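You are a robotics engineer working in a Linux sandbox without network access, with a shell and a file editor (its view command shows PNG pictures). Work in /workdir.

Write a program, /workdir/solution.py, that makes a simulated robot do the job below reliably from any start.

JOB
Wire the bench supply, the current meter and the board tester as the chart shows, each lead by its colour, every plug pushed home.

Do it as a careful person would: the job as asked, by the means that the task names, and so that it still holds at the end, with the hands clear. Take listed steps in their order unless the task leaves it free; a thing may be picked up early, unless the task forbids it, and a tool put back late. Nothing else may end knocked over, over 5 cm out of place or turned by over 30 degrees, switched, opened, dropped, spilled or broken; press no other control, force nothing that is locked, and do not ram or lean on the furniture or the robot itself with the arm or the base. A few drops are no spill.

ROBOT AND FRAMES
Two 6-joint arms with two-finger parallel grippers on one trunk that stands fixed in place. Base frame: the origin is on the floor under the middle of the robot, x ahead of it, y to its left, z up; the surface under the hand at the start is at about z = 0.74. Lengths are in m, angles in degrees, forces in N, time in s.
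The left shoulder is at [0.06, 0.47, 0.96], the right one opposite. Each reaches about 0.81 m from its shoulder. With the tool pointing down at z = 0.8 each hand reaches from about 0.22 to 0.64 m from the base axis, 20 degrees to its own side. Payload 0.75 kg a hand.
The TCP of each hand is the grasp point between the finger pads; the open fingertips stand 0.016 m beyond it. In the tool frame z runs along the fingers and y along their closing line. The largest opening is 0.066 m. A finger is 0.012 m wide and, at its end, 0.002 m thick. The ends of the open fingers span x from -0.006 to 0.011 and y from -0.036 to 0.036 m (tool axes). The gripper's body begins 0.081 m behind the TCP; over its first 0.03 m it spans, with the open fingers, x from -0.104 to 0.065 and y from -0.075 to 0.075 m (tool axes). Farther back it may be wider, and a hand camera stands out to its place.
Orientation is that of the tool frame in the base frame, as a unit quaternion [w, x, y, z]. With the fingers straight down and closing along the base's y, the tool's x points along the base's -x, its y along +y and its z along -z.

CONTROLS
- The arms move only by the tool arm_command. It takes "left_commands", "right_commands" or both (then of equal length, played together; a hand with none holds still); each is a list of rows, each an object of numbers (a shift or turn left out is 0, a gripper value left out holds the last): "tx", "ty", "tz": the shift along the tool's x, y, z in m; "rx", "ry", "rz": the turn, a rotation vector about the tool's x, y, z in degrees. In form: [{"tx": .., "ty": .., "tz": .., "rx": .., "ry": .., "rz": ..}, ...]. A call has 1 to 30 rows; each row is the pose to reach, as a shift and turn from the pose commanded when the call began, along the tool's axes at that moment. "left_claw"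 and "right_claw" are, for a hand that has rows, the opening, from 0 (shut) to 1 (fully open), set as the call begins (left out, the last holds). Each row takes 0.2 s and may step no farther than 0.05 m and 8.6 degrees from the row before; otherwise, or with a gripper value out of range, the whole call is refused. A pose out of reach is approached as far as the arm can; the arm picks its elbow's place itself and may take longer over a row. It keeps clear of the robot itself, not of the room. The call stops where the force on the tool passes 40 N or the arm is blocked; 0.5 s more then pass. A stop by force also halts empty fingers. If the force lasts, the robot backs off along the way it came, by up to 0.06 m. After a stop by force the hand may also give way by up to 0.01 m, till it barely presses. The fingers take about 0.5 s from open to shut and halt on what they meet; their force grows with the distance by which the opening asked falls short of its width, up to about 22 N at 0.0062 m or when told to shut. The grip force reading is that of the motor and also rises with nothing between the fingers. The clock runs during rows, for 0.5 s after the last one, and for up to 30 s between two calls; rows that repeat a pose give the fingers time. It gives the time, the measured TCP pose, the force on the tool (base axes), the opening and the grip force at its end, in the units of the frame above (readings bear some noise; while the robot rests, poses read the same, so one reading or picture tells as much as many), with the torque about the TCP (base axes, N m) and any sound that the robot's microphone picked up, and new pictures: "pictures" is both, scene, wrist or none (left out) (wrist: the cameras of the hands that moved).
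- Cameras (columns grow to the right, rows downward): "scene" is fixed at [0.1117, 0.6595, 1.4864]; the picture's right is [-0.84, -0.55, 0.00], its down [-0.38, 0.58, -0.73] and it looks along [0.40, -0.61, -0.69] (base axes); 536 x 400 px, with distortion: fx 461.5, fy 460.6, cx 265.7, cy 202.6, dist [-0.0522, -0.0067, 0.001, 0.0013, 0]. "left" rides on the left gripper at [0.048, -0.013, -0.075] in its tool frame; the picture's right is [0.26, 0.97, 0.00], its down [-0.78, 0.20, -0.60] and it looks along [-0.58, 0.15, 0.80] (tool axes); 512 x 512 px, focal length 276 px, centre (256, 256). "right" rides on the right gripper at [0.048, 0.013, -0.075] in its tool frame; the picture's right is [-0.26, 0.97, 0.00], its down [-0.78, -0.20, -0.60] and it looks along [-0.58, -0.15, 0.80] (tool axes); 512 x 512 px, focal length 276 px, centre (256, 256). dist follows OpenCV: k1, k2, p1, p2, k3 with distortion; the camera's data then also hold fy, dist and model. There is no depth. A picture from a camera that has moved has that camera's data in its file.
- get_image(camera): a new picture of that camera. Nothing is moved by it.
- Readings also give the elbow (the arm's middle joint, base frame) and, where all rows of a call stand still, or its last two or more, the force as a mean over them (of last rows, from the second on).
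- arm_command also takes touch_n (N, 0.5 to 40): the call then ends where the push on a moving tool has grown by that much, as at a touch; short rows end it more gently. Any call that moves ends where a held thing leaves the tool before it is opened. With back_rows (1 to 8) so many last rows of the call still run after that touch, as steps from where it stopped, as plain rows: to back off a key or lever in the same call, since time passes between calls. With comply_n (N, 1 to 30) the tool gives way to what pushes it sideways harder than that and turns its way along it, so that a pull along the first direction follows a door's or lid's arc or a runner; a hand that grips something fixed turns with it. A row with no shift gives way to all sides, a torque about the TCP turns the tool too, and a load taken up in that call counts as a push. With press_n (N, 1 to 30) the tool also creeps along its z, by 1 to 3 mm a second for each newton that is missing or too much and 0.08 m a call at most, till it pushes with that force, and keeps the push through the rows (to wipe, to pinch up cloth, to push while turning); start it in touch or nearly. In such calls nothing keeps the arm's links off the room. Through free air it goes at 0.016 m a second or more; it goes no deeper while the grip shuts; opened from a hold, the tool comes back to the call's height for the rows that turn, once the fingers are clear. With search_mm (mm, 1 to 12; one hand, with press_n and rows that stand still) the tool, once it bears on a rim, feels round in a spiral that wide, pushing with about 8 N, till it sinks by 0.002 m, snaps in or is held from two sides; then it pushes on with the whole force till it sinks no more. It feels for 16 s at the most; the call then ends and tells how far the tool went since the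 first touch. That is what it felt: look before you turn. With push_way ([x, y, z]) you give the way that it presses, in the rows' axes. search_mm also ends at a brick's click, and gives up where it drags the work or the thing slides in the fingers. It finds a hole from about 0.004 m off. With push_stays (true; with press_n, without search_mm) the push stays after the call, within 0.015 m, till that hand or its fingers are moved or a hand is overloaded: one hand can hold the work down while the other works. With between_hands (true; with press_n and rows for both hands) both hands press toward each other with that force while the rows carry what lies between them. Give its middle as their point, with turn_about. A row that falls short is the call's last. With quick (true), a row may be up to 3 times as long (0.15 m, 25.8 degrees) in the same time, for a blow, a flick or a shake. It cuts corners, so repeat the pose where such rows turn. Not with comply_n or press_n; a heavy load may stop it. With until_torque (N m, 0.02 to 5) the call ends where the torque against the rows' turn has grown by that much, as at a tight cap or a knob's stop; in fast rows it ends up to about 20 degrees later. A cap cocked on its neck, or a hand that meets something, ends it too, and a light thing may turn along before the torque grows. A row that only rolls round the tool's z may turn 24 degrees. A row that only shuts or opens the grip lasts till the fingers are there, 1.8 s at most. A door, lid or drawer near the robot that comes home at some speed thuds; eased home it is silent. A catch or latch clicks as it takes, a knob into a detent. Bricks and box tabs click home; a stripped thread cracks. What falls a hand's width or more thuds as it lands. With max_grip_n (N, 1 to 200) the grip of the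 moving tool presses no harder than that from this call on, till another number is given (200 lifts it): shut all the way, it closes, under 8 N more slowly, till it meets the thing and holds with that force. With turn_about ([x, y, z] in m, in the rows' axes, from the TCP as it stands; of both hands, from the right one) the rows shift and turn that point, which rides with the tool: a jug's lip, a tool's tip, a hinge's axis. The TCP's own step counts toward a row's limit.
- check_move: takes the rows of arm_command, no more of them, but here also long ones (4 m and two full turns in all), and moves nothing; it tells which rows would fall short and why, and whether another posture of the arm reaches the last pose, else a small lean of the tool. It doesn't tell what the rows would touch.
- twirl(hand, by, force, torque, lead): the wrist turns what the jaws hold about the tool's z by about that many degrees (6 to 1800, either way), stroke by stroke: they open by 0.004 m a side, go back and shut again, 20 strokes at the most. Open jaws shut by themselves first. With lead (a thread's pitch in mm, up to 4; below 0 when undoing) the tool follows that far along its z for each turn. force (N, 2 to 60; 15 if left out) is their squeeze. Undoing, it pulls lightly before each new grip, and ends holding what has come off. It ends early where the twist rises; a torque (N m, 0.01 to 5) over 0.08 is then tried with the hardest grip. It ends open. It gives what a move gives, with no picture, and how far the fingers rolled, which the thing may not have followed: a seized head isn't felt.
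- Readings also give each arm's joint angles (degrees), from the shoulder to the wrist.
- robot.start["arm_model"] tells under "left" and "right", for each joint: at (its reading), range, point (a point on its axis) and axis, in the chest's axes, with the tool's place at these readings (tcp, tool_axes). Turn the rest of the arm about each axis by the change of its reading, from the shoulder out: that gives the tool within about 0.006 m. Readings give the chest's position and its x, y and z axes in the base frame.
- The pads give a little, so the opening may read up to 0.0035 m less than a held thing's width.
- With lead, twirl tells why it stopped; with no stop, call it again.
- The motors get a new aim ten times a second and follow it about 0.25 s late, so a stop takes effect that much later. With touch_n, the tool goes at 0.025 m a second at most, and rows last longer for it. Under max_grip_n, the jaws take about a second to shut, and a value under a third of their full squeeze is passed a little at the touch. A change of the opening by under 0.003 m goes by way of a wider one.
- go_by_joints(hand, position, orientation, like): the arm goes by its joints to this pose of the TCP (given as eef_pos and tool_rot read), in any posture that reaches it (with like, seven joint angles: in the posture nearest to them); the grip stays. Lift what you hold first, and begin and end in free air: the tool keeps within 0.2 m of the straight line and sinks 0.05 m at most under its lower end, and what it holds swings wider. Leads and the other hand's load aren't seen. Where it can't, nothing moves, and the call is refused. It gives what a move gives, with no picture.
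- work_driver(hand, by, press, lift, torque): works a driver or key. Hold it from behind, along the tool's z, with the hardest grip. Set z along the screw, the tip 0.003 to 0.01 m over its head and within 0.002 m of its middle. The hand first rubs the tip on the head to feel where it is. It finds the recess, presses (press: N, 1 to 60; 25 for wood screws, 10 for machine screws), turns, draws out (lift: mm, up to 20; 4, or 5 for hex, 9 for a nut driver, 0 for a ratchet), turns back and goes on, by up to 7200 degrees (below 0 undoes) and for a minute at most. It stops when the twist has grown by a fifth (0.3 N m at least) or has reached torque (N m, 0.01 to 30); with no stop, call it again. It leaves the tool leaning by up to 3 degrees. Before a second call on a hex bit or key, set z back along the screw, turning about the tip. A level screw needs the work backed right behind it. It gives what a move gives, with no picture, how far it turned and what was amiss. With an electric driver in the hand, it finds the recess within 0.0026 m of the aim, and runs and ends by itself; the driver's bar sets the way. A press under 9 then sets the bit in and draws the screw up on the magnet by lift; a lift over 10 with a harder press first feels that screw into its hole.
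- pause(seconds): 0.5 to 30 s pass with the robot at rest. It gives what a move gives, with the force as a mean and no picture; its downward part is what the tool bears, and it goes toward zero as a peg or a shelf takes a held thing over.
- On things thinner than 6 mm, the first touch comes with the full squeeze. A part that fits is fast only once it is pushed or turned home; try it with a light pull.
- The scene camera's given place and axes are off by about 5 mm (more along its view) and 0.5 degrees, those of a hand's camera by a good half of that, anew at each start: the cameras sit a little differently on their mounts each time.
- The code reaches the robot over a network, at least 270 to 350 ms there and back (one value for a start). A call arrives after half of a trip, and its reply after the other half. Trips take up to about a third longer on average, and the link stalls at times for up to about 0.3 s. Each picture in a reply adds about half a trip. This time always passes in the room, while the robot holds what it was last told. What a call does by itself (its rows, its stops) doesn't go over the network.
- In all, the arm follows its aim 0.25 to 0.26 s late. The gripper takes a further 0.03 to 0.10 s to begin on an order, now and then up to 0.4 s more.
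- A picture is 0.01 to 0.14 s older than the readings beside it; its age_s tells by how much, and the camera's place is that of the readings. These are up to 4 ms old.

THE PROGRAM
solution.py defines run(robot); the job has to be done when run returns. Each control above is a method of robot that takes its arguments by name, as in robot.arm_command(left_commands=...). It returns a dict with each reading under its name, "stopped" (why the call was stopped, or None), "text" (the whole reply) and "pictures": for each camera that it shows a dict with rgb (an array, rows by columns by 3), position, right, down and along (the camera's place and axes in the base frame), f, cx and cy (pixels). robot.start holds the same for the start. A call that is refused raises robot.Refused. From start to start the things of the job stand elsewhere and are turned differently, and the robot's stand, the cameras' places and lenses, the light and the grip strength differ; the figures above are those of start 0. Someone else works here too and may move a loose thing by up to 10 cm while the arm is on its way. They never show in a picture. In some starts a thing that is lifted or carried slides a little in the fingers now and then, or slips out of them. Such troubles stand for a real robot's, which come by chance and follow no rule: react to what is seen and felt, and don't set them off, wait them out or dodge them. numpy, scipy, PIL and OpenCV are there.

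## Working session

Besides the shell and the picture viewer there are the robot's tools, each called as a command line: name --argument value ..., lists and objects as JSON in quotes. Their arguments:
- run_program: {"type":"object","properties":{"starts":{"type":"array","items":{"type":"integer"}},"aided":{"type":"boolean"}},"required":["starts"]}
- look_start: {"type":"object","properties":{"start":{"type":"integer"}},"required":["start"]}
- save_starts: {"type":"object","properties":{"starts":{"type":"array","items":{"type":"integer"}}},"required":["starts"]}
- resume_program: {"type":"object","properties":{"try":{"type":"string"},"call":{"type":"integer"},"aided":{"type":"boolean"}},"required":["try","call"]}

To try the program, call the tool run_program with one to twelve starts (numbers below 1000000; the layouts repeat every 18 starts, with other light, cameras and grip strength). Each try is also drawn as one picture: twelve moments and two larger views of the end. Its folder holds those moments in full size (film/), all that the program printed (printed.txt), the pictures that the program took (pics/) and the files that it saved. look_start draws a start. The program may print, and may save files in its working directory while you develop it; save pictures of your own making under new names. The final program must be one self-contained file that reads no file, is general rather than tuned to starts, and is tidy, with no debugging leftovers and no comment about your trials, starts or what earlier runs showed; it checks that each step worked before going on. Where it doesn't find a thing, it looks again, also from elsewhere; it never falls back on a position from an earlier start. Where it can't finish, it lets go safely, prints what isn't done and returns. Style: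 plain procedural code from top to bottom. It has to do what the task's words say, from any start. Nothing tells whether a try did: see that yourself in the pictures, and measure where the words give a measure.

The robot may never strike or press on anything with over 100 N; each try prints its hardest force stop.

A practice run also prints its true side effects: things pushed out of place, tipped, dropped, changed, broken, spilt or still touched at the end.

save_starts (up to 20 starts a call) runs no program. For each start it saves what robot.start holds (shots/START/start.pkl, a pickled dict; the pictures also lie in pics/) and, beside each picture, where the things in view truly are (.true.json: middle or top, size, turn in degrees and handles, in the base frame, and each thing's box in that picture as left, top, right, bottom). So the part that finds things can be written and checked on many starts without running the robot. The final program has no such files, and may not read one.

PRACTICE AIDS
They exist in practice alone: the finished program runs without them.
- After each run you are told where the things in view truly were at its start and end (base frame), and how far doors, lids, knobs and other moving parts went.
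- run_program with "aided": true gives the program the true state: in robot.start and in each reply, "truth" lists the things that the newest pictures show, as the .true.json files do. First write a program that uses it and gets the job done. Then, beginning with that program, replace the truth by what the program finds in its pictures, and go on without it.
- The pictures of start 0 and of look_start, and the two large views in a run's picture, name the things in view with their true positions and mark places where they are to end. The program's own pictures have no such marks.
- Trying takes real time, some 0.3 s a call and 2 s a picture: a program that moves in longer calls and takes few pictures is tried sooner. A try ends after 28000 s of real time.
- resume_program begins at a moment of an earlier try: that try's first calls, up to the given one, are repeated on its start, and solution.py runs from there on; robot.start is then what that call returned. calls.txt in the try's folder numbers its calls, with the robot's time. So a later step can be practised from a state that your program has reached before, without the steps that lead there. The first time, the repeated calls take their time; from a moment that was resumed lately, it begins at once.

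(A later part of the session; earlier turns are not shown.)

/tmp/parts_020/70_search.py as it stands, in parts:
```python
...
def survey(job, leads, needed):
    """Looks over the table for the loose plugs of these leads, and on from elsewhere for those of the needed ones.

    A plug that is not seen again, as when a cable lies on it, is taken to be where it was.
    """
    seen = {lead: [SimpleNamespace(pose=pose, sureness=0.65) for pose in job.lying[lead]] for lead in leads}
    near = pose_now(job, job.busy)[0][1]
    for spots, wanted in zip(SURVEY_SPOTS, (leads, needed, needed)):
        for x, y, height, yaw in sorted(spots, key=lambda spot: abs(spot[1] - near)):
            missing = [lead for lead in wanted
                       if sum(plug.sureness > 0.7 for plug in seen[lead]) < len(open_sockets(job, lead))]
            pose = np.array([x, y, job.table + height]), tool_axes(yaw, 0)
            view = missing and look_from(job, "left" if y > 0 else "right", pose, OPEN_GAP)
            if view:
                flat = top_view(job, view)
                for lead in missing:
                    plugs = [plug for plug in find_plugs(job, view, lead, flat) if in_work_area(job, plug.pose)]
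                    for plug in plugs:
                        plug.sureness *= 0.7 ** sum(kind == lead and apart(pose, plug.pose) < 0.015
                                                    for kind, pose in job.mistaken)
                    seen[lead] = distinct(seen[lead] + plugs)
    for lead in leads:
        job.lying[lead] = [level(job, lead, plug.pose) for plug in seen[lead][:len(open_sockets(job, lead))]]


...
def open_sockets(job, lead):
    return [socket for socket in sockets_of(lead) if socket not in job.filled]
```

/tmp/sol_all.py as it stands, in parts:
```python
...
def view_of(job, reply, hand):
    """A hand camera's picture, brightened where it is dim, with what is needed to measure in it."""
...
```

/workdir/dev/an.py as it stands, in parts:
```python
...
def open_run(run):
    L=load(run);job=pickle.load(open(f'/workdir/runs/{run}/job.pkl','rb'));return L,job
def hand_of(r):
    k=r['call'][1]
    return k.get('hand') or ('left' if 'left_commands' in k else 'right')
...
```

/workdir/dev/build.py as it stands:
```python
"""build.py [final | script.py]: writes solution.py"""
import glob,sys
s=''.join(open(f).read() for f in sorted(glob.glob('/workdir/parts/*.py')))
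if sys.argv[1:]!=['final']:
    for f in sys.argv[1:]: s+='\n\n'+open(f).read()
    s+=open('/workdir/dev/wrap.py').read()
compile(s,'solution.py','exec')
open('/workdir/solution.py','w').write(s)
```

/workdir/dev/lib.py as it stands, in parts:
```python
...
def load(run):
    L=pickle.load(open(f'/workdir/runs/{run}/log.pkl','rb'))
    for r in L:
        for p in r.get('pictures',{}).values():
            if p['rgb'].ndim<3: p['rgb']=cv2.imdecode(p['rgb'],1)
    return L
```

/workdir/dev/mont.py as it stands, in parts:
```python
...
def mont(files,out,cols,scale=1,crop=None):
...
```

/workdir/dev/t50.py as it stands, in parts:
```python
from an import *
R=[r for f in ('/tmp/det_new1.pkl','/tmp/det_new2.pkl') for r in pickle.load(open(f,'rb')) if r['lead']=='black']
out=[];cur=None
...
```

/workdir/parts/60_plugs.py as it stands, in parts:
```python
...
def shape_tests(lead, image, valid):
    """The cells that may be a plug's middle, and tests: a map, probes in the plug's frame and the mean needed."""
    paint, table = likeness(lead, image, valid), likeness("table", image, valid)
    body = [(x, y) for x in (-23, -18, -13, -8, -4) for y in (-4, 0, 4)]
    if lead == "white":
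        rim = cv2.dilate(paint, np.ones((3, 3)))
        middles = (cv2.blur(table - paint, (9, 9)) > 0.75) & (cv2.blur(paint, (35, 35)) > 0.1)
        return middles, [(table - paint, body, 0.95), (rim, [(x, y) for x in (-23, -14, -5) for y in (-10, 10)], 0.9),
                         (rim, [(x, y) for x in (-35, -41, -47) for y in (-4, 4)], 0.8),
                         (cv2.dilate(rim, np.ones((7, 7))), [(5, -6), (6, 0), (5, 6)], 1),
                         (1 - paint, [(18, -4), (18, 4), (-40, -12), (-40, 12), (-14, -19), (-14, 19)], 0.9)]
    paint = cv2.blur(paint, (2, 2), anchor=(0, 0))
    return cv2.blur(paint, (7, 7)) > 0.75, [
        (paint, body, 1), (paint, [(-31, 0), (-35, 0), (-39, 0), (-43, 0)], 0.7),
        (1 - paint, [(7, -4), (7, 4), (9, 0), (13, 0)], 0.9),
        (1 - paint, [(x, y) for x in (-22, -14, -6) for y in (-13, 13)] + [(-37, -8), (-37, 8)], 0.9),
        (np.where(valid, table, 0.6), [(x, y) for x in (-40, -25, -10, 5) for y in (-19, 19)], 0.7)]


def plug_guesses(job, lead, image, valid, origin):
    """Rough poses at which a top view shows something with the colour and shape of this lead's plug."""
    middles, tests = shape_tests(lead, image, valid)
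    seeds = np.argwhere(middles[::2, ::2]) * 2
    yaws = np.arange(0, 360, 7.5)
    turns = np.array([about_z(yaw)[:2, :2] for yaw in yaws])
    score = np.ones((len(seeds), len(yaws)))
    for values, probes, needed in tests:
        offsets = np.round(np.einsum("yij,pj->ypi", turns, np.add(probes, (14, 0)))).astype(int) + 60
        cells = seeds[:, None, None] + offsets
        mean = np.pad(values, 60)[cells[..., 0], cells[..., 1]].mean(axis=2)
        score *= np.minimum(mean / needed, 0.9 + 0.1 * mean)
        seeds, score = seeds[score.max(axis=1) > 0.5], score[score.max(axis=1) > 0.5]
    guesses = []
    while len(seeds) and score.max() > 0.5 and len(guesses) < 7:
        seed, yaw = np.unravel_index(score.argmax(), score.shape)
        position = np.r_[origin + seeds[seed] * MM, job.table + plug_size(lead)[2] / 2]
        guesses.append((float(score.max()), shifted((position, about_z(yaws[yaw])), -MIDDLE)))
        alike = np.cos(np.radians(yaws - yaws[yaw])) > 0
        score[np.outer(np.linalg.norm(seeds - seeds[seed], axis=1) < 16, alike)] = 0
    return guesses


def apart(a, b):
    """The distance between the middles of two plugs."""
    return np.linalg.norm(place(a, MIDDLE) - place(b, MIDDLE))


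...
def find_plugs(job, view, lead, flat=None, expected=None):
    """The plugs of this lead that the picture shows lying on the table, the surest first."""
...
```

View /workdir/v/a.png

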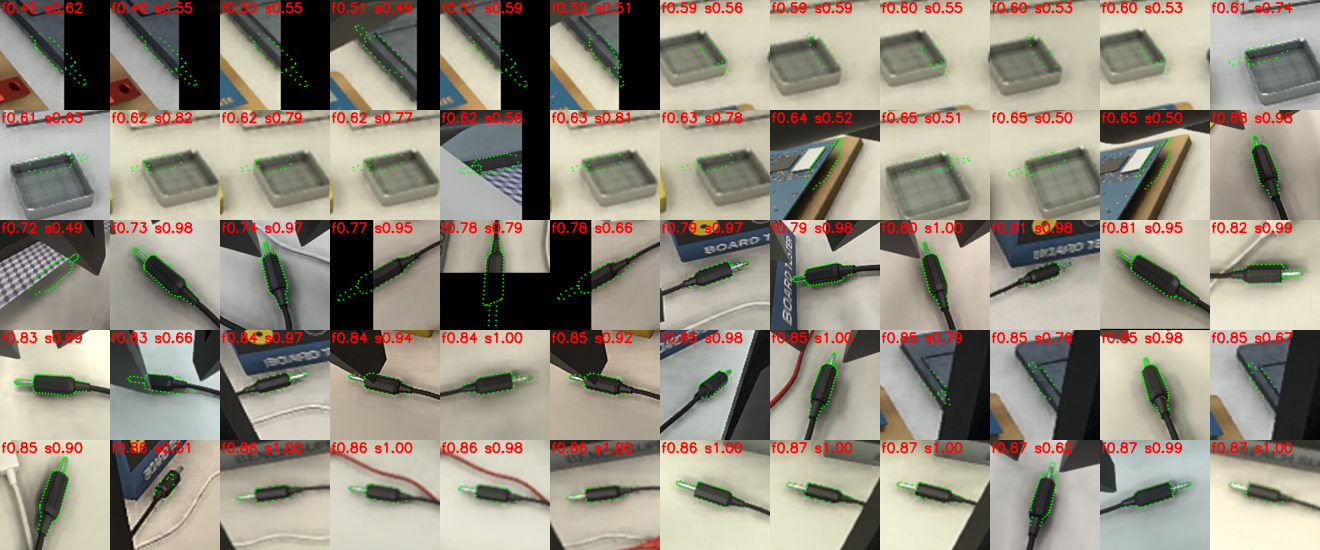

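```bash
cd /workdir && python3 - <<'E'
p='parts/60_plugs.py';s=open(p).read()
old=s[s.index('    paint = cv2.blur(paint, (2, 2), anchor=(0, 0))'):s.index('def plug_guesses')]
new='''    paint = cv2.blur(paint, (2, 2), anchor=(0, 0))
    tests = [(paint, body, 1), (paint, [(-31, 0), (-35, 0), (-39, 0), (-43, 0)], 0.7),
             (1 - paint, [(7, -4), (7, 4), (9, 0), (13, 0)], 0.9),
             (1 - paint, [(x, y) for x in (-22, -14, -6) for y in (-13, 13)] + [(-37, -8), (-37, 8)], 0.9),
             (np.where(valid, table, 0.6), [(x, y) for x in (-40, -25, -10, 5) for y in (-19, 19)], 0.7)]
    if lead == "black":
        # Unlike the dark edge of some larger thing, a plug has the light table on both sides.
        light = cv2.dilate(cv2.blur(np.where(valid, image.mean(axis=2), 0.7), (5, 5)), np.ones((11, 11)))
        tests += [(np.clip(2 * light - 0.6, 0.7, 1), [(x, y) for x in (-28, -20, -12)], 1) for y in (-20, 20)]
    return cv2.blur(paint, (7, 7)) > 0.75, tests


'''
s=s.replace(old,new);open(p,'w').write(s)
p='parts/70_search.py';s=open(p).read()
s=s.replace('''            missing = [lead for lead in wanted
                       if sum(plug.sureness > 0.7 for plug in seen[lead]) < len(open_sockets(job, lead))]
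''','''            missing = any(sum(plug.sureness > 0.7 for plug in seen[lead]) < len(open_sockets(job, lead))
                          for lead in wanted)
''').replace('''                for lead in missing:
''','''                for lead in [lead for lead in leads if open_sockets(job, lead)]:
''').replace("apart(pose, plug.pose) < 0.015\n","apart(pose, plug.pose) < 0.03\n")
open(p,'w').write(s)
E
cat > dev/t51.py <<'E'
from an import *
from t30 import show
R=[r for f in ('/tmp/det_new1.pkl','/tmp/det_new2.pkl') for r in pickle.load(open(f,'rb')) if r['lead']=='black']
out=[];cur=None
for r in R:
    if cur!=r['run']: cur=r['run'];L,job=open_run(cur)
    e=L[r['i']];vars(job).update(vars(pickle.loads(e['state'])));v=view_of(job,e,hand_of(e))
    r['n']=max([f.sureness for f in find_plugs(job,v,'black') if apart(f.pose,r['pose'])<.02]+[0]);out.append(r)
out.sort(key=lambda r:r['n']);ims=[]
for r in [r for r in out if r['n']>0 or r['s']>.65][:48]:
    im=r['im'].copy();cv2.putText(im,f"{r['s']:.2f}>{r['n']:.2f}",(2,22),0,.8,(0,0,255),2);ims.append(im)
mont(ims,'v/a.png',12,.55)
E
python3 dev/t51.py
```

```text
(no output)
```

View /workdir/v/a.png

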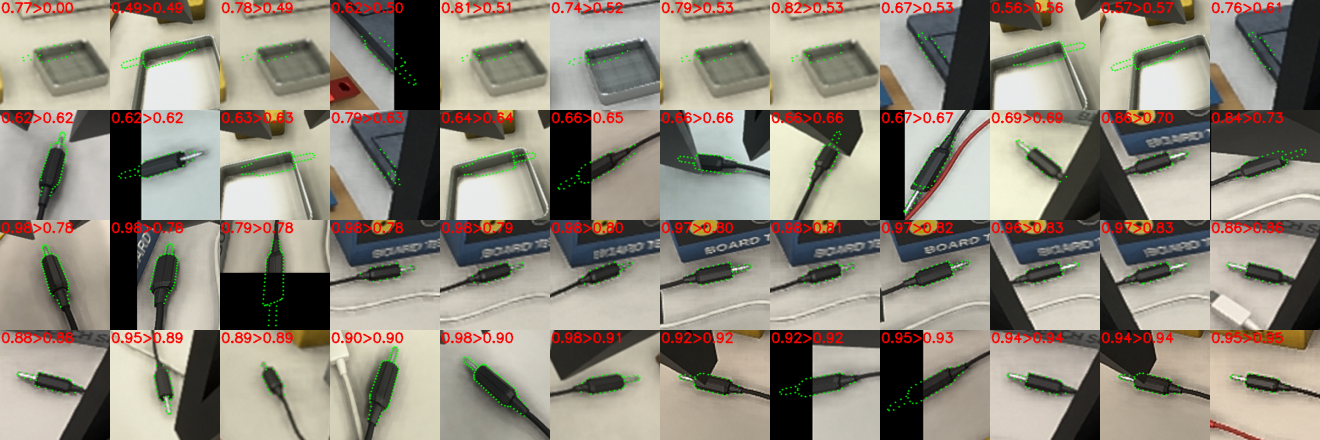

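```bash
cd /workdir && python3 dev/build.py && awk 'length>120' parts/*.py; rm -rf /tmp/parts_021; cp -r parts /tmp/parts_021
```

```text
(no output)
```

run_program --starts '[54,55,56,57,59,60,61,64,66,68,70,71]'

```text
start 54: the program ran to its end; ended at 1079 s after 460 calls; force stops 0; side effects: none; picture: runs/021_start54/film.png
truly, at the start (base frame, m): yellow patch lead middle [0.312, 0.059, 0.742]; yellow patch plug middle [0.327, 0.293, 0.746], turned -4.0 degrees; yellow patch plug middle [0.297, -0.174, 0.746], turned -4.0 degrees; blue patch lead middle [0.269, 0.053, 0.743]; blue patch plug middle [0.289, 0.221, 0.746], turned -7.0 degrees; blue patch plug middle [0.25, -0.115, 0.746], turned -7.0 degrees; white patch lead middle [0.344, -0.078, 0.742]; white patch plug middle [0.344, 0.091, 0.744], turned 0.0 degrees; white patch plug middle [0.344, -0.246, 0.744], turned 0.0 degrees; red patch lead middle [0.398, 0.149, 0.743]; red patch plug middle [0.435, 0.317, 0.746], turned -12.0 degrees; red patch plug middle [0.361, -0.019, 0.746], turned -12.0 degrees; black patch lead middle [0.438, -0.079, 0.743]; black patch plug middle [0.456, 0.092, 0.746], turned -6.0 degrees; black patch plug middle [0.42, -0.25, 0.746], turned -6.0 degrees; black spacer middle [0.299, -0.353, 0.757], turned -90.0 degrees
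truly, at the end (base frame, m): yellow patch lead middle [0.394, 0.04, 0.767]; yellow patch plug middle [0.479, 0.21, 0.784], turned -90.0 degrees; blue patch lead middle [0.398, 0.203, 0.771]; blue patch plug middle [0.476, 0.3, 0.784], turned -90.0 degrees; white patch lead middle [0.399, -0.121, 0.768]; white patch plug middle [0.475, -0.22, 0.784], turned 90.0 degrees; red patch lead middle [0.398, 0.159, 0.767]; red patch plug middle [0.479, 0.255, 0.784], turned -90.0 degrees; black patch lead middle [0.4, -0.075, 0.766]; black patch plug middle [0.479, 0.02, 0.784], turned -90.0 degrees; black patch plug middle [0.479, -0.175, 0.784], turned 90.0 degrees; reel spindle middle [0.275, -0.395, 0.776], turned -90.0 degrees; black spacer middle [0.299, -0.353, 0.757], turned -90.0 degrees; black spacer middle [0.253, -0.353, 0.757], turned -90.0 degrees; red toe clamp middle [0.345, -0.356, 0.757], turned -90.0 degrees; brass thumb nut middle [0.253, -0.439, 0.754], turned -90.0 degrees
All five leads are plugged home.
snapped 10 calls 461 cpu 87

start 55: the program ran to its end; ended at 1204 s after 489 calls; force stops 0; side effects: none; picture: runs/021_start55/film.png
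truly, at the start (base frame, m): yellow patch lead middle [0.274, -0.129, 0.743]; yellow patch plug middle [0.286, 0.102, 0.747], turned 0.0 degrees; yellow patch plug middle [0.243, -0.359, 0.746], turned -7.0 degrees; blue patch lead middle [0.297, 0.079, 0.743]; blue patch plug middle [0.302, 0.247, 0.746], turned -1.0 degrees; blue patch plug middle [0.288, -0.089, 0.747], turned 2.0 degrees; white patch lead middle [0.339, -0.162, 0.743]; white patch plug middle [0.388, -0.004, 0.745], turned -30.0 degrees; white patch plug middle [0.336, -0.329, 0.744], turned 5.0 degrees; red patch lead middle [0.368, -0.081, 0.743]; red patch plug middle [0.36, 0.091, 0.746], turned 4.0 degrees; red patch plug middle [0.373, -0.253, 0.746], turned 2.0 degrees; black patch lead middle [0.419, -0.195, 0.743]; black patch plug middle [0.433, -0.024, 0.746], turned -5.0 degrees; black patch plug middle [0.405, -0.367, 0.746], turned -5.0 degrees; red toe clamp middle [0.345, -0.456, 0.757], turned -90.0 degrees
truly, at the end (base frame, m): yellow patch lead middle [0.396, -0.065, 0.766]; yellow patch plug middle [0.479, 0.11, 0.784], turned -90.0 degrees; yellow patch plug middle [0.479, -0.23, 0.784], turned 89.0 degrees; blue patch lead middle [0.399, 0.101, 0.767]; blue patch plug middle [0.476, 0.2, 0.784], turned -90.0 degrees; blue patch plug middle [0.476, 0.008, 0.784], turned 90.0 degrees; white patch lead middle [0.399, -0.221, 0.768]; white patch plug middle [0.476, -0.126, 0.784], turned -90.0 degrees; white patch plug middle [0.476, -0.32, 0.784], turned 90.0 degrees; red patch lead middle [0.4, 0.059, 0.763]; red patch plug middle [0.479, 0.155, 0.784], turned -90.0 degrees; red patch plug middle [0.479, -0.036, 0.784], turned 90.0 degrees; black patch lead middle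 [0.4, -0.176, 0.766]; black patch plug middle [0.479, -0.08, 0.784], turned -90.0 degrees; black patch plug middle [0.479, -0.275, 0.784], turned 90.0 degrees; black spacer middle [0.253, -0.453, 0.757], turned -90.0 degrees
All five leads are plugged home.
snapped 10 calls 490 cpu 101

start 56: the program ran to its end; ended at 1139 s after 500 calls; force stops 2, the hardest at 40 N; side effects: none; picture: runs/021_start56/film.png
truly, at the start (base frame, m): yellow patch lead middle [0.288, 0.161, 0.742]; yellow patch plug middle [0.303, 0.395, 0.746], turned -3.0 degrees; yellow patch plug middle [0.274, -0.072, 0.746], turned -3.0 degrees; blue patch lead middle [0.324, 0.045, 0.743]; blue patch plug middle [0.314, 0.214, 0.746], turned 3.0 degrees; blue patch plug middle [0.334, -0.123, 0.746], turned 3.0 degrees; white patch lead middle [0.384, -0.099, 0.742]; white patch plug middle [0.36, 0.068, 0.744], turned 8.0 degrees; white patch plug middle [0.407, -0.266, 0.744], turned 8.0 degrees; red patch lead middle [0.408, 0.073, 0.743]; red patch plug middle [0.414, 0.246, 0.746], turned -2.0 degrees; red patch plug middle [0.402, -0.099, 0.746], turned -2.0 degrees; black patch lead middle [0.497, -0.022, 0.743]; black patch plug middle [0.512, 0.15, 0.746], turned -5.0 degrees; black patch plug middle [0.481, -0.193, 0.746], turned -5.0 degrees; black spacer middle [0.303, -0.353, 0.757], turned -90.0 degrees
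truly, at the end (base frame, m): yellow patch lead middle [0.444, 0.041, 0.769]; yellow patch plug middle [0.529, 0.21, 0.784], turned -90.0 degrees; yellow patch plug middle [0.529, -0.13, 0.784], turned 90.0 degrees; blue patch lead middle [0.448, 0.203, 0.77]; blue patch plug middle [0.526, 0.3, 0.784], turned -90.0 degrees; white patch lead middle [0.449, -0.121, 0.769]; white patch plug middle [0.526, -0.026, 0.784], turned -90.0 degrees; white patch plug middle [0.525, -0.22, 0.784], turned 90.0 degrees; red patch lead middle [0.448, 0.159, 0.768]; red patch plug middle [0.529, 0.255, 0.784], turned -90.0 degrees; red patch plug middle [0.529, 0.064, 0.784], turned 90.0 degrees; black patch lead middle [0.45, -0.076, 0.767]; black patch plug middle [0.529, 0.02, 0.784], turned -90.0 degrees; black patch plug middle [0.529, -0.175, 0.784], turned 90.0 degrees; reel spindle middle [0.325, -0.395, 0.776], turned -90.0 degrees; black spacer middle [0.303, -0.353, 0.757], turned -90.0 degrees
All five leads are plugged home.
snapped 10 calls 501 cpu 88

start 57: the program ran to its end; ended at 1127 s after 450 calls; force stops 0; side effects: none; picture: runs/021_start57/film.png
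truly, at the start (base frame, m): yellow patch lead middle [0.36, 0.053, 0.742]; yellow patch plug middle [0.296, 0.277, 0.746], turned 16.0 degrees; yellow patch plug middle [0.425, -0.172, 0.746], turned 15.0 degrees; blue patch lead middle [0.374, 0.184, 0.743]; blue patch plug middle [0.393, 0.352, 0.746], turned -7.0 degrees; blue patch plug middle [0.353, 0.017, 0.746], turned -7.0 degrees; white patch lead middle [0.373, -0.039, 0.744]; white patch plug middle [0.384, 0.129, 0.744], turned -4.0 degrees; white patch plug middle [0.369, -0.207, 0.744], turned -2.0 degrees; red patch lead middle [0.444, 0.173, 0.743]; red patch plug middle [0.476, 0.343, 0.746], turned -11.0 degrees; red patch plug middle [0.412, 0.004, 0.746], turned -11.0 degrees; black patch lead middle [0.482, 0.009, 0.743]; black patch plug middle [0.493, 0.181, 0.746], turned -4.0 degrees; black patch plug middle [0.471, -0.163, 0.746], turned -4.0 degrees; black spacer middle [0.349, -0.353, 0.757], turned -90.0 degrees
truly, at the end (base frame, m): yellow patch lead middle [0.448, 0.037, 0.764]; yellow patch plug middle [0.529, 0.21, 0.784], turned -100.0 degrees; yellow patch plug middle [0.529, -0.13, 0.784], turned 106.0 degrees; blue patch lead middle [0.449, 0.192, 0.769]; blue patch plug middle [0.526, 0.3, 0.784], turned -90.0 degrees; white patch lead middle [0.449, -0.119, 0.769]; white patch plug middle [0.526, -0.026, 0.784], turned -90.0 degrees; white patch plug middle [0.525, -0.22, 0.784], turned 90.0 degrees; red patch lead middle [0.449, 0.159, 0.766]; red patch plug middle [0.529, 0.255, 0.784], turned -90.0 degrees; black patch lead middle [0.455, -0.071, 0.769]; black patch plug middle [0.529, 0.02, 0.784], turned -90.0 degrees; black patch plug middle [0.529, -0.175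, 0.784], turned 90.0 degrees; reel spindle middle [0.325, -0.395, 0.776], turned -90.0 degrees; black spacer middle [0.303, -0.353, 0.757], turned -90.0 degrees; brass thumb nut middle [0.303, -0.439, 0.754], turned -90.0 degrees
All five leads are plugged home.
snapped 10 calls 451 cpu 102

start 59: the program ran to its end; ended at 1081 s after 450 calls; force stops 0; side effects: none; picture: runs/021_start59/film.png
truly, at the start (base frame, m): yellow patch lead middle [0.254, -0.076, 0.742]; yellow patch plug middle [0.225, 0.156, 0.746], turned 7.0 degrees; yellow patch plug middle [0.283, -0.308, 0.746], turned 7.0 degrees; blue patch lead middle [0.308, 0.057, 0.743]; blue patch plug middle [0.336, 0.224, 0.746], turned -10.0 degrees; blue patch plug middle [0.281, -0.11, 0.746], turned -7.0 degrees; white patch lead middle [0.355, -0.13, 0.742]; white patch plug middle [0.338, 0.038, 0.744], turned 6.0 degrees; white patch plug middle [0.375, -0.298, 0.744], turned 6.0 degrees; red patch lead middle [0.388, 0.045, 0.745]; red patch plug middle [0.428, 0.211, 0.746], turned -11.0 degrees; red patch plug middle [0.371, -0.127, 0.746], turned -5.0 degrees; black patch lead middle [0.422, -0.035, 0.743]; black patch plug middle [0.412, 0.137, 0.746], turned 3.0 degrees; black patch plug middle [0.433, -0.206, 0.746], turned 3.0 degrees; black spacer middle [0.299, -0.403, 0.757], turned -90.0 degrees
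truly, at the end (base frame, m): yellow patch lead middle [0.393, -0.008, 0.769]; yellow patch plug middle [0.479, 0.16, 0.784], turned -89.0 degrees; yellow patch plug middle [0.479, -0.18, 0.784], turned 89.0 degrees; blue patch lead middle [0.398, 0.153, 0.771]; blue patch plug middle [0.476, 0.25, 0.784], turned -90.0 degrees; blue patch plug middle [0.476, 0.058, 0.784], turned 91.0 degrees; white patch lead middle [0.399, -0.172, 0.769]; white patch plug middle [0.475, -0.076, 0.784], turned -90.0 degrees; white patch plug middle [0.475, -0.27, 0.784], turned 90.0 degrees; red patch lead middle [0.399, 0.111, 0.769]; red patch plug middle [0.479, 0.205, 0.784], turned -90.0 degrees; black patch lead middle [0.399, -0.125, 0.767]; black patch plug middle [0.479, -0.225, 0.784], turned 89.0 degrees; reel spindle middle [0.275, -0.445, 0.776], turned -90.0 degrees; black spacer middle [0.299, -0.403, 0.757], turned -90.0 degrees; black spacer middle [0.253, -0.403, 0.757], turned -90.0 degrees
All five leads are plugged home.
snapped 10 calls 451 cpu 81

start 60: the program ran to its end; ended at 1148 s after 483 calls; force stops 0; side effects: none; picture: runs/021_start60/film.png
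truly, at the start (base frame, m): yellow patch lead middle [0.259, 0.045, 0.742]; yellow patch plug middle [0.294, 0.276, 0.746], turned -9.0 degrees; yellow patch plug middle [0.224, -0.187, 0.746], turned -9.0 degrees; blue patch lead middle [0.358, -0.012, 0.743]; blue patch plug middle [0.339, 0.156, 0.746], turned 7.0 degrees; blue patch plug middle [0.378, -0.18, 0.746], turned 7.0 degrees; white patch lead middle [0.314, -0.161, 0.742]; white patch plug middle [0.318, 0.007, 0.744], turned -1.0 degrees; white patch plug middle [0.311, -0.33, 0.744], turned -1.0 degrees; red patch lead middle [0.483, 0.2, 0.743]; red patch plug middle [0.536, 0.363, 0.746], turned -13.0 degrees; red patch plug middle [0.457, 0.027, 0.746], turned -13.0 degrees; black patch lead middle [0.418, -0.013, 0.743]; black patch plug middle [0.421, 0.159, 0.746], turned -1.0 degrees; black patch plug middle [0.415, -0.185, 0.746], turned -1.0 degrees; scrap tray middle [0.385, 0.4, 0.749], turned -90.0 degrees
truly, at the end (base frame, m): yellow patch lead middle [0.394, -0.009, 0.767]; yellow patch plug middle [0.479, 0.16, 0.784], turned -90.0 degrees; blue patch lead middle [0.399, 0.153, 0.768]; blue patch plug middle [0.476, 0.25, 0.784], turned -90.0 degrees; white patch lead middle [0.399, -0.172, 0.768]; white patch plug middle [0.475, -0.27, 0.784], turned 90.0 degrees; red patch lead middle [0.4, 0.115, 0.764]; red patch plug middle [0.479, 0.205, 0.784], turned -90.0 degrees; black patch lead middle [0.399, -0.125, 0.766]; black patch plug middle [0.479, -0.225, 0.784], turned 90.0 degrees; reel spindle middle [0.275, -0.445, 0.776], turned -90.0 degrees; black spacer middle [0.299, -0.403, 0.757], turned -90.0 degrees; black spacer middle [0.253, -0.403, 0.757], turned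 -90.0 degrees; red toe clamp middle [0.345, -0.406, 0.757], turned -90.0 degrees; brass thumb nut middle [0.303, -0.489, 0.754], turned -90.0 degrees; brass thumb nut middle [0.253, -0.489, 0.754], turned -90.0 degrees
All five leads are plugged home.
snapped 10 calls 484 cpu 94

start 61: the program ran to its end; ended at 1156 s after 473 calls; force stops 0; side effects: none; picture: runs/021_start61/film.png
truly, at the start (base frame, m): yellow patch lead middle [0.269, -0.064, 0.742]; yellow patch plug middle [0.257, 0.169, 0.746], turned 3.0 degrees; yellow patch plug middle [0.281, -0.298, 0.746], turned 3.0 degrees; blue patch lead middle [0.292, 0.04, 0.743]; blue patch plug middle [0.316, 0.206, 0.746], turned -8.0 degrees; blue patch plug middle [0.267, -0.127, 0.746], turned -9.0 degrees; white patch lead middle [0.365, -0.051, 0.742]; white patch plug middle [0.404, 0.114, 0.744], turned -14.0 degrees; white patch plug middle [0.325, -0.215, 0.744], turned -14.0 degrees; red patch lead middle [0.41, 0.128, 0.743]; red patch plug middle [0.394, 0.299, 0.746], turned 0.0 degrees; red patch plug middle [0.396, -0.045, 0.746], turned 0.0 degrees; black patch lead middle [0.428, -0.166, 0.743]; black patch plug middle [0.457, 0.004, 0.746], turned -10.0 degrees; black patch plug middle [0.398, -0.335, 0.746], turned -10.0 degrees; scrap tray middle [0.385, 0.4, 0.749], turned -90.0 degrees
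truly, at the end (base frame, m): yellow patch lead middle [0.394, -0.009, 0.769]; yellow patch plug middle [0.479, 0.16, 0.784], turned -90.0 degrees; yellow patch plug middle [0.479, -0.18, 0.784], turned 90.0 degrees; blue patch lead middle [0.398, 0.152, 0.77]; blue patch plug middle [0.476, 0.25, 0.784], turned -89.0 degrees; blue patch plug middle [0.476, 0.058, 0.784], turned 90.0 degrees; white patch lead middle [0.4, -0.169, 0.769]; white patch plug middle [0.475, -0.076, 0.784], turned -90.0 degrees; white patch plug middle [0.476, -0.27, 0.784], turned 90.0 degrees; red patch lead middle [0.397, 0.106, 0.766]; red patch plug middle [0.479, 0.205, 0.784], turned -90.0 degrees; red patch plug middle [0.479, 0.014, 0.784], turned 90.0 degrees; black patch lead middle [0.399, -0.126, 0.767]; black patch plug middle [0.479, -0.03, 0.784], turned -90.0 degrees; black patch plug middle [0.479, -0.225, 0.784], turned 90.0 degrees; reel spindle middle [0.275, -0.445, 0.776], turned -90.0 degrees
All five leads are plugged home.
snapped 10 calls 474 cpu 97

start 64: the program ran to its end; ended at 1250 s after 550 calls; force stops 0; side effects: none; picture: runs/021_start64/film.png
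truly, at the start (base frame, m): yellow patch lead middle [0.209, 0.108, 0.742]; yellow patch plug middle [0.208, 0.341, 0.746], turned 0.0 degrees; blue patch lead middle [0.319, 0.114, 0.743]; blue patch plug middle [0.327, 0.284, 0.746], turned -8.0 degrees; blue patch plug middle [0.28, -0.051, 0.746], turned -8.0 degrees; white patch lead middle [0.287, -0.035, 0.742]; white patch plug middle [0.304, 0.133, 0.744], turned -6.0 degrees; red patch lead middle [0.405, 0.063, 0.743]; red patch plug middle [0.399, 0.235, 0.746], turned -1.0 degrees; red patch plug middle [0.435, -0.105, 0.746], turned 15.0 degrees; black patch lead middle [0.406, -0.038, 0.744]; black patch plug middle [0.422, 0.134, 0.746], turned -2.0 degrees; black patch plug middle [0.387, -0.209, 0.746], turned -6.0 degrees; red toe clamp middle [0.345, -0.406, 0.757], turned -90.0 degrees; black spacer middle [0.299, -0.403, 0.757], turned -90.0 degrees; yellow tip sponge middle [0.51, -0.392, 0.749], turned -96.0 degrees
truly, at the end (base frame, m): yellow patch lead middle [0.393, -0.009, 0.768]; yellow patch plug middle [0.479, 0.16, 0.784], turned -90.0 degrees; yellow patch plug middle [0.479, -0.18, 0.784], turned 89.0 degrees; blue patch lead middle [0.397, 0.151, 0.767]; blue patch plug middle [0.476, 0.25, 0.784], turned -89.0 degrees; blue patch plug middle [0.476, 0.058, 0.784], turned 90.0 degrees; white patch lead middle [0.399, -0.172, 0.769]; white patch plug middle [0.475, -0.076, 0.784], turned -90.0 degrees; white patch plug middle [0.475, -0.27, 0.784], turned 90.0 degrees; red patch lead middle [0.416, 0.119, 0.763]; red patch plug middle [0.479, 0.014, 0.784], turned -90.0 degrees; red patch plug middle [0.479, 0.205, 0.784], turned 90.0 degrees; black patch lead middle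 [0.4, -0.125, 0.767]; black patch plug middle [0.479, -0.03, 0.784], turned -90.0 degrees; black patch plug middle [0.479, -0.225, 0.784], turned 90.0 degrees; reel spindle middle [0.275, -0.445, 0.776], turned -90.0 degrees
All five leads are plugged home.
snapped 10 calls 551 cpu 91

start 66: the program ran to its end; ended at 1358 s after 531 calls; force stops 0; side effects: none; picture: runs/021_start66/film.png
truly, at the start (base frame, m): yellow patch lead middle [0.284, 0.012, 0.742]; yellow patch plug middle [0.306, 0.244, 0.746], turned -5.0 degrees; yellow patch plug middle [0.262, -0.221, 0.746], turned -6.0 degrees; blue patch lead middle [0.352, 0.141, 0.743]; blue patch plug middle [0.356, 0.31, 0.746], turned -2.0 degrees; blue patch plug middle [0.347, -0.028, 0.746], turned -2.0 degrees; white patch lead middle [0.436, -0.164, 0.743]; white patch plug middle [0.455, 0.003, 0.746], turned -6.0 degrees; white patch plug middle [0.417, -0.332, 0.744], turned -7.0 degrees; red patch lead middle [0.372, 0.032, 0.743]; red patch plug middle [0.386, 0.204, 0.746], turned -4.0 degrees; red patch plug middle [0.359, -0.139, 0.746], turned -4.0 degrees; black patch lead middle [0.45, -0.012, 0.743]; black patch plug middle [0.437, 0.159, 0.746], turned 0.0 degrees; black patch plug middle [0.471, -0.183, 0.746], turned 7.0 degrees; scrap tray middle [0.385, 0.4, 0.749], turned -90.0 degrees
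truly, at the end (base frame, m): yellow patch lead middle [0.394, -0.008, 0.767]; yellow patch plug middle [0.479, 0.16, 0.784], turned -90.0 degrees; yellow patch plug middle [0.479, -0.18, 0.784], turned 90.0 degrees; blue patch lead middle [0.398, 0.153, 0.771]; blue patch plug middle [0.476, 0.25, 0.785], turned -89.0 degrees; blue patch plug middle [0.476, 0.058, 0.784], turned 90.0 degrees; white patch lead middle [0.413, -0.165, 0.761]; white patch plug middle [0.475, -0.076, 0.784], turned -90.0 degrees; white patch plug middle [0.475, -0.27, 0.784], turned 90.0 degrees; red patch lead middle [0.398, 0.109, 0.768]; red patch plug middle [0.479, 0.205, 0.784], turned -90.0 degrees; red patch plug middle [0.479, 0.014, 0.784], turned 90.0 degrees; black patch lead middle [0.402, -0.122, 0.762]; black patch plug middle [0.479, -0.03, 0.784], turned -90.0 degrees; black patch plug middle [0.479, -0.225, 0.784], turned 89.0 degrees; reel spindle middle [0.275, -0.445, 0.776], turned -90.0 degrees
All five leads are plugged home.
snapped 10 calls 532 cpu 101

start 68: the program ran to its end; ended at 1185 s after 500 calls; force stops 0; side effects: none; picture: runs/021_start68/film.png
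truly, at the start (base frame, m): yellow patch lead middle [0.276, 0.013, 0.744]; yellow patch plug middle [0.306, 0.242, 0.746], turned -8.0 degrees; yellow patch plug middle [0.242, -0.216, 0.746], turned -11.0 degrees; blue patch lead middle [0.276, 0.008, 0.744]; blue patch plug middle [0.278, 0.176, 0.746], turned -1.0 degrees; blue patch plug middle [0.273, -0.161, 0.746], turned -3.0 degrees; white patch lead middle [0.351, -0.135, 0.742]; white patch plug middle [0.345, 0.033, 0.744], turned 2.0 degrees; white patch plug middle [0.357, -0.304, 0.744], turned 2.0 degrees; red patch lead middle [0.424, 0.032, 0.743]; red patch plug middle [0.4, 0.203, 0.746], turned 8.0 degrees; red patch plug middle [0.448, -0.138, 0.746], turned 8.0 degrees; black patch lead middle [0.4, -0.062, 0.744]; black patch plug middle [0.427, 0.108, 0.746], turned -5.0 degrees; black patch plug middle [0.369, -0.231, 0.746], turned -9.0 degrees; red toe clamp middle [0.345, -0.406, 0.757], turned -90.0 degrees
truly, at the end (base frame, m): yellow patch lead middle [0.396, -0.012, 0.767]; yellow patch plug middle [0.479, 0.16, 0.784], turned -90.0 degrees; yellow patch plug middle [0.479, -0.18, 0.784], turned 90.0 degrees; blue patch lead middle [0.411, 0.145, 0.769]; blue patch plug middle [0.476, 0.25, 0.784], turned -90.0 degrees; blue patch plug middle [0.476, 0.058, 0.784], turned 91.0 degrees; white patch lead middle [0.399, -0.171, 0.769]; white patch plug middle [0.475, -0.076, 0.784], turned -90.0 degrees; white patch plug middle [0.475, -0.27, 0.784], turned 90.0 degrees; red patch lead middle [0.401, 0.107, 0.763]; red patch plug middle [0.479, 0.205, 0.784], turned -90.0 degrees; red patch plug middle [0.479, 0.014, 0.784], turned 90.0 degrees; black patch lead middle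 [0.399, -0.126, 0.767]; black patch plug middle [0.479, -0.03, 0.784], turned -90.0 degrees; black patch plug middle [0.479, -0.225, 0.784], turned 90.0 degrees; reel spindle middle [0.275, -0.445, 0.776], turned -90.0 degrees
All five leads are plugged home.
snapped 10 calls 501 cpu 100

start 70: the program ran to its end; ended at 1159 s after 489 calls; force stops 0; side effects: none; picture: runs/021_start70/film.png
truly, at the start (base frame, m): yellow patch lead middle [0.305, -0.017, 0.742]; yellow patch plug middle [0.308, 0.216, 0.746], turned -2.0 degrees; yellow patch plug middle [0.295, -0.251, 0.746], turned -5.0 degrees; blue patch lead middle [0.324, -0.003, 0.744]; blue patch plug middle [0.356, 0.163, 0.746], turned -10.0 degrees; blue patch plug middle [0.286, -0.166, 0.746], turned -13.0 degrees; white patch lead middle [0.353, -0.157, 0.742]; white patch plug middle [0.344, 0.011, 0.744], turned 3.0 degrees; white patch plug middle [0.363, -0.326, 0.744], turned 3.0 degrees; red patch lead middle [0.405, 0.069, 0.743]; red patch plug middle [0.42, 0.241, 0.746], turned -5.0 degrees; red patch plug middle [0.39, -0.102, 0.746], turned -5.0 degrees; black patch lead middle [0.456, -0.005, 0.743]; black patch plug middle [0.452, 0.167, 0.746], turned 1.0 degrees; black patch plug middle [0.46, -0.177, 0.746], turned 1.0 degrees; scrap tray middle [0.385, 0.4, 0.749], turned -90.0 degrees
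truly, at the end (base frame, m): yellow patch lead middle [0.394, -0.009, 0.768]; yellow patch plug middle [0.479, 0.16, 0.784], turned -90.0 degrees; yellow patch plug middle [0.479, -0.18, 0.784], turned 90.0 degrees; blue patch lead middle [0.398, 0.153, 0.77]; blue patch plug middle [0.476, 0.25, 0.784], turned -90.0 degrees; white patch lead middle [0.399, -0.171, 0.768]; white patch plug middle [0.475, -0.076, 0.784], turned -90.0 degrees; white patch plug middle [0.475, -0.27, 0.784], turned 90.0 degrees; red patch lead middle [0.398, 0.109, 0.767]; red patch plug middle [0.479, 0.205, 0.784], turned -90.0 degrees; red patch plug middle [0.479, 0.014, 0.784], turned 90.0 degrees; black patch lead middle [0.4, -0.124, 0.766]; black patch plug middle [0.479, -0.225, 0.784], turned 90.0 degrees; reel spindle middle [0.275, -0.445, 0.776], turned -90.0 degrees; black spacer middle [0.253, -0.403, 0.757], turned -90.0 degrees; black spacer middle [0.299, -0.403, 0.757], turned -90.0 degrees
All five leads are plugged home.
snapped 10 calls 490 cpu 94

start 71: the program ran to its end; ended at 1485 s after 568 calls; force stops 0; side effects: none; picture: runs/021_start71/film.png
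truly, at the start (base frame, m): yellow patch lead middle [0.308, 0.147, 0.742]; yellow patch plug middle [0.249, 0.373, 0.746], turned 15.0 degrees; yellow patch plug middle [0.372, -0.078, 0.746], turned 15.0 degrees; blue patch lead middle [0.324, 0.214, 0.744]; blue patch plug middle [0.308, 0.378, 0.746], turned 17.0 degrees; blue patch plug middle [0.281, 0.055, 0.746], turned -25.0 degrees; white patch lead middle [0.397, -0.058, 0.742]; white patch plug middle [0.362, 0.107, 0.744], turned 12.0 degrees; white patch plug middle [0.436, -0.222, 0.744], turned 15.0 degrees; red patch lead middle [0.364, 0.205, 0.743]; red patch plug middle [0.34, 0.376, 0.746], turned 8.0 degrees; red patch plug middle [0.387, 0.035, 0.746], turned 8.0 degrees; black patch lead middle [0.423, 0.017, 0.744]; black patch plug middle [0.442, 0.187, 0.746], turned -5.0 degrees; black patch plug middle [0.377, -0.147, 0.746], turned -25.0 degrees; scrap tray middle [0.385, 0.5, 0.749], turned -90.0 degrees
truly, at the end (base frame, m): yellow patch lead middle [0.395, 0.093, 0.765]; yellow patch plug middle [0.479, 0.26, 0.784], turned -90.0 degrees; blue patch lead middle [0.408, 0.25, 0.762]; blue patch plug middle [0.476, 0.35, 0.784], turned -90.0 degrees; white patch lead middle [0.404, -0.063, 0.767]; white patch plug middle [0.475, -0.17, 0.784], turned 90.0 degrees; red patch lead middle [0.405, 0.208, 0.766]; red patch plug middle [0.479, 0.305, 0.784], turned -90.0 degrees; black patch lead middle [0.401, -0.028, 0.762]; reel spindle middle [0.275, -0.345, 0.776], turned -90.0 degrees; brass thumb nut middle [0.253, -0.389, 0.754], turned -90.0 degrees; brass thumb nut middle [0.303, -0.389, 0.754], turned -90.0 degrees; red toe clamp middle [0.345, -0.378, 0.757], turned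 -90.0 degrees; black spacer middle [0.253, -0.303, 0.757], turned -90.0 degrees; black spacer middle [0.299, -0.303, 0.757], turned -90.0 degrees; red toe clamp middle [0.345, -0.306, 0.757], turned -90.0 degrees
All five leads are plugged home.
snapped 10 calls 569 cpu 128
```

```bash
cd /workdir; for s in 54 55 56 57 59 60 61 64 66 68 70 71; do echo "== $s: $(python3 dev/ev.py 021_start$s | sed -E 's/[0-9]+ [a-z-]+ L?LPIp\* \| //g; s/[0-9]+ ~[a-z]+ LPD(LPD)?S \| //g')"; done; ls runs/021_start54 runs/021_start54/film
```

```text
== 54: 33 ~white LPDLLPDS | 67 ~red LPDLLPDS | 102 black-supp FLPDLPIp* | 221 red-meter L-SLPIp* | 292 white-test L-SLPIp* | 
== 55: 57 ~red LPDL-SLPDS | 313 blue-suppl LHFLPDLPIp* | 392 yellow-met LHFLFLPDLLPIp* | 443 yellow-tes L-SLPIp* | 
== 56: 52 ~red LPDLLPDS | 88 black-supp FLPDLLPIp* | 133 black-test LLP-c-<stop>LPIp* | 321 blue-suppl LPI-DLP-c-<stop>LPIp* | 377 blue-meter LLHFLPDLPIp* | 
== 57: 70 ~red LPDLLPDS | 271 white-test L-SLPIp* | 330 blue-meter L-SLPIp* | 
== 59: 49 ~red LPDLLPDS | 278 blue-suppl LHFLPDLPIp* | 360 yellow-met FLPDLPIp* | 406 yellow-tes L-SLPIp* | 
== 60: 41 ~blue LPDLLPDS | 74 ~black LPDL-SLPDS | 111 red-supply FLHFLPDLPIp* | 155 red-meter FL-SLPIp* | 224 black-test LLHFLPDLPIp* | 302 blue-meter LLHFLPDLPIp* | 
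== 61: 50 ~red LPDLLPDS | 87 black-supp FLPDLPIp* | 133 black-test L-SLPIp* | 317 blue-suppl LHFLPDLPIp* | 424 yellow-tes L-SLPIp* | 
== 64: 34 ~black LPDLLPDS | 102 red-meter L-SFLPDLHFLPDLP-LPIpvGp*v | 244 black-test L-SLPIp* | 283 blue-suppl LHFLPDLPIp* | 393 white-test LLPIpp* | 445 yellow-met FLHFLPDLPIp* | 493 yellow-tes FLHFLPDLPIp* | 
== 66: 31 ~blue LPDLLPDS | 67 ~red LPDLLPDS | 98 ~white LHLP-c-LLP-c-L-SLPDS | 274 white-test L-SLPIp* | 
== 68: 37 ~white LPDLLPDS | 72 ~black LHLPDL-SLPDS | 118 red-supply LPI-DLPIp* | 296 white-test LLPIppp* | 
== 70: 47 ~white LPDL-SLPDS | 83 ~red LPDLLPDS | 120 black-supp FLPDLPIp* | 164 black-test FLLP-LPIp* | 333 blue-suppl LHFLPDLPIp* | 
== 71: 78 ~red LPDL-SLPDS | 121 ~white LPDL-SLPDS | 247 white-supp LHFLPDLLPIp* | 294 white-test LLHFLPDLPIp* | 379 red-meter L-SLHFLPDLPIp* | 
runs/021_start54:
calls.txt
events.txt
film
film.png
job.pkl
log.pkl
pics
printed.txt
solution.py

runs/021_start54/film:
00_0s.png
01_39s.png
02_98s.png
03_133s.png
04_195s.png
05_246s.png
06_350s.png
07_438s.png
08_609s.png
09_751s.png
10_976s.png
11_1079s.png
```

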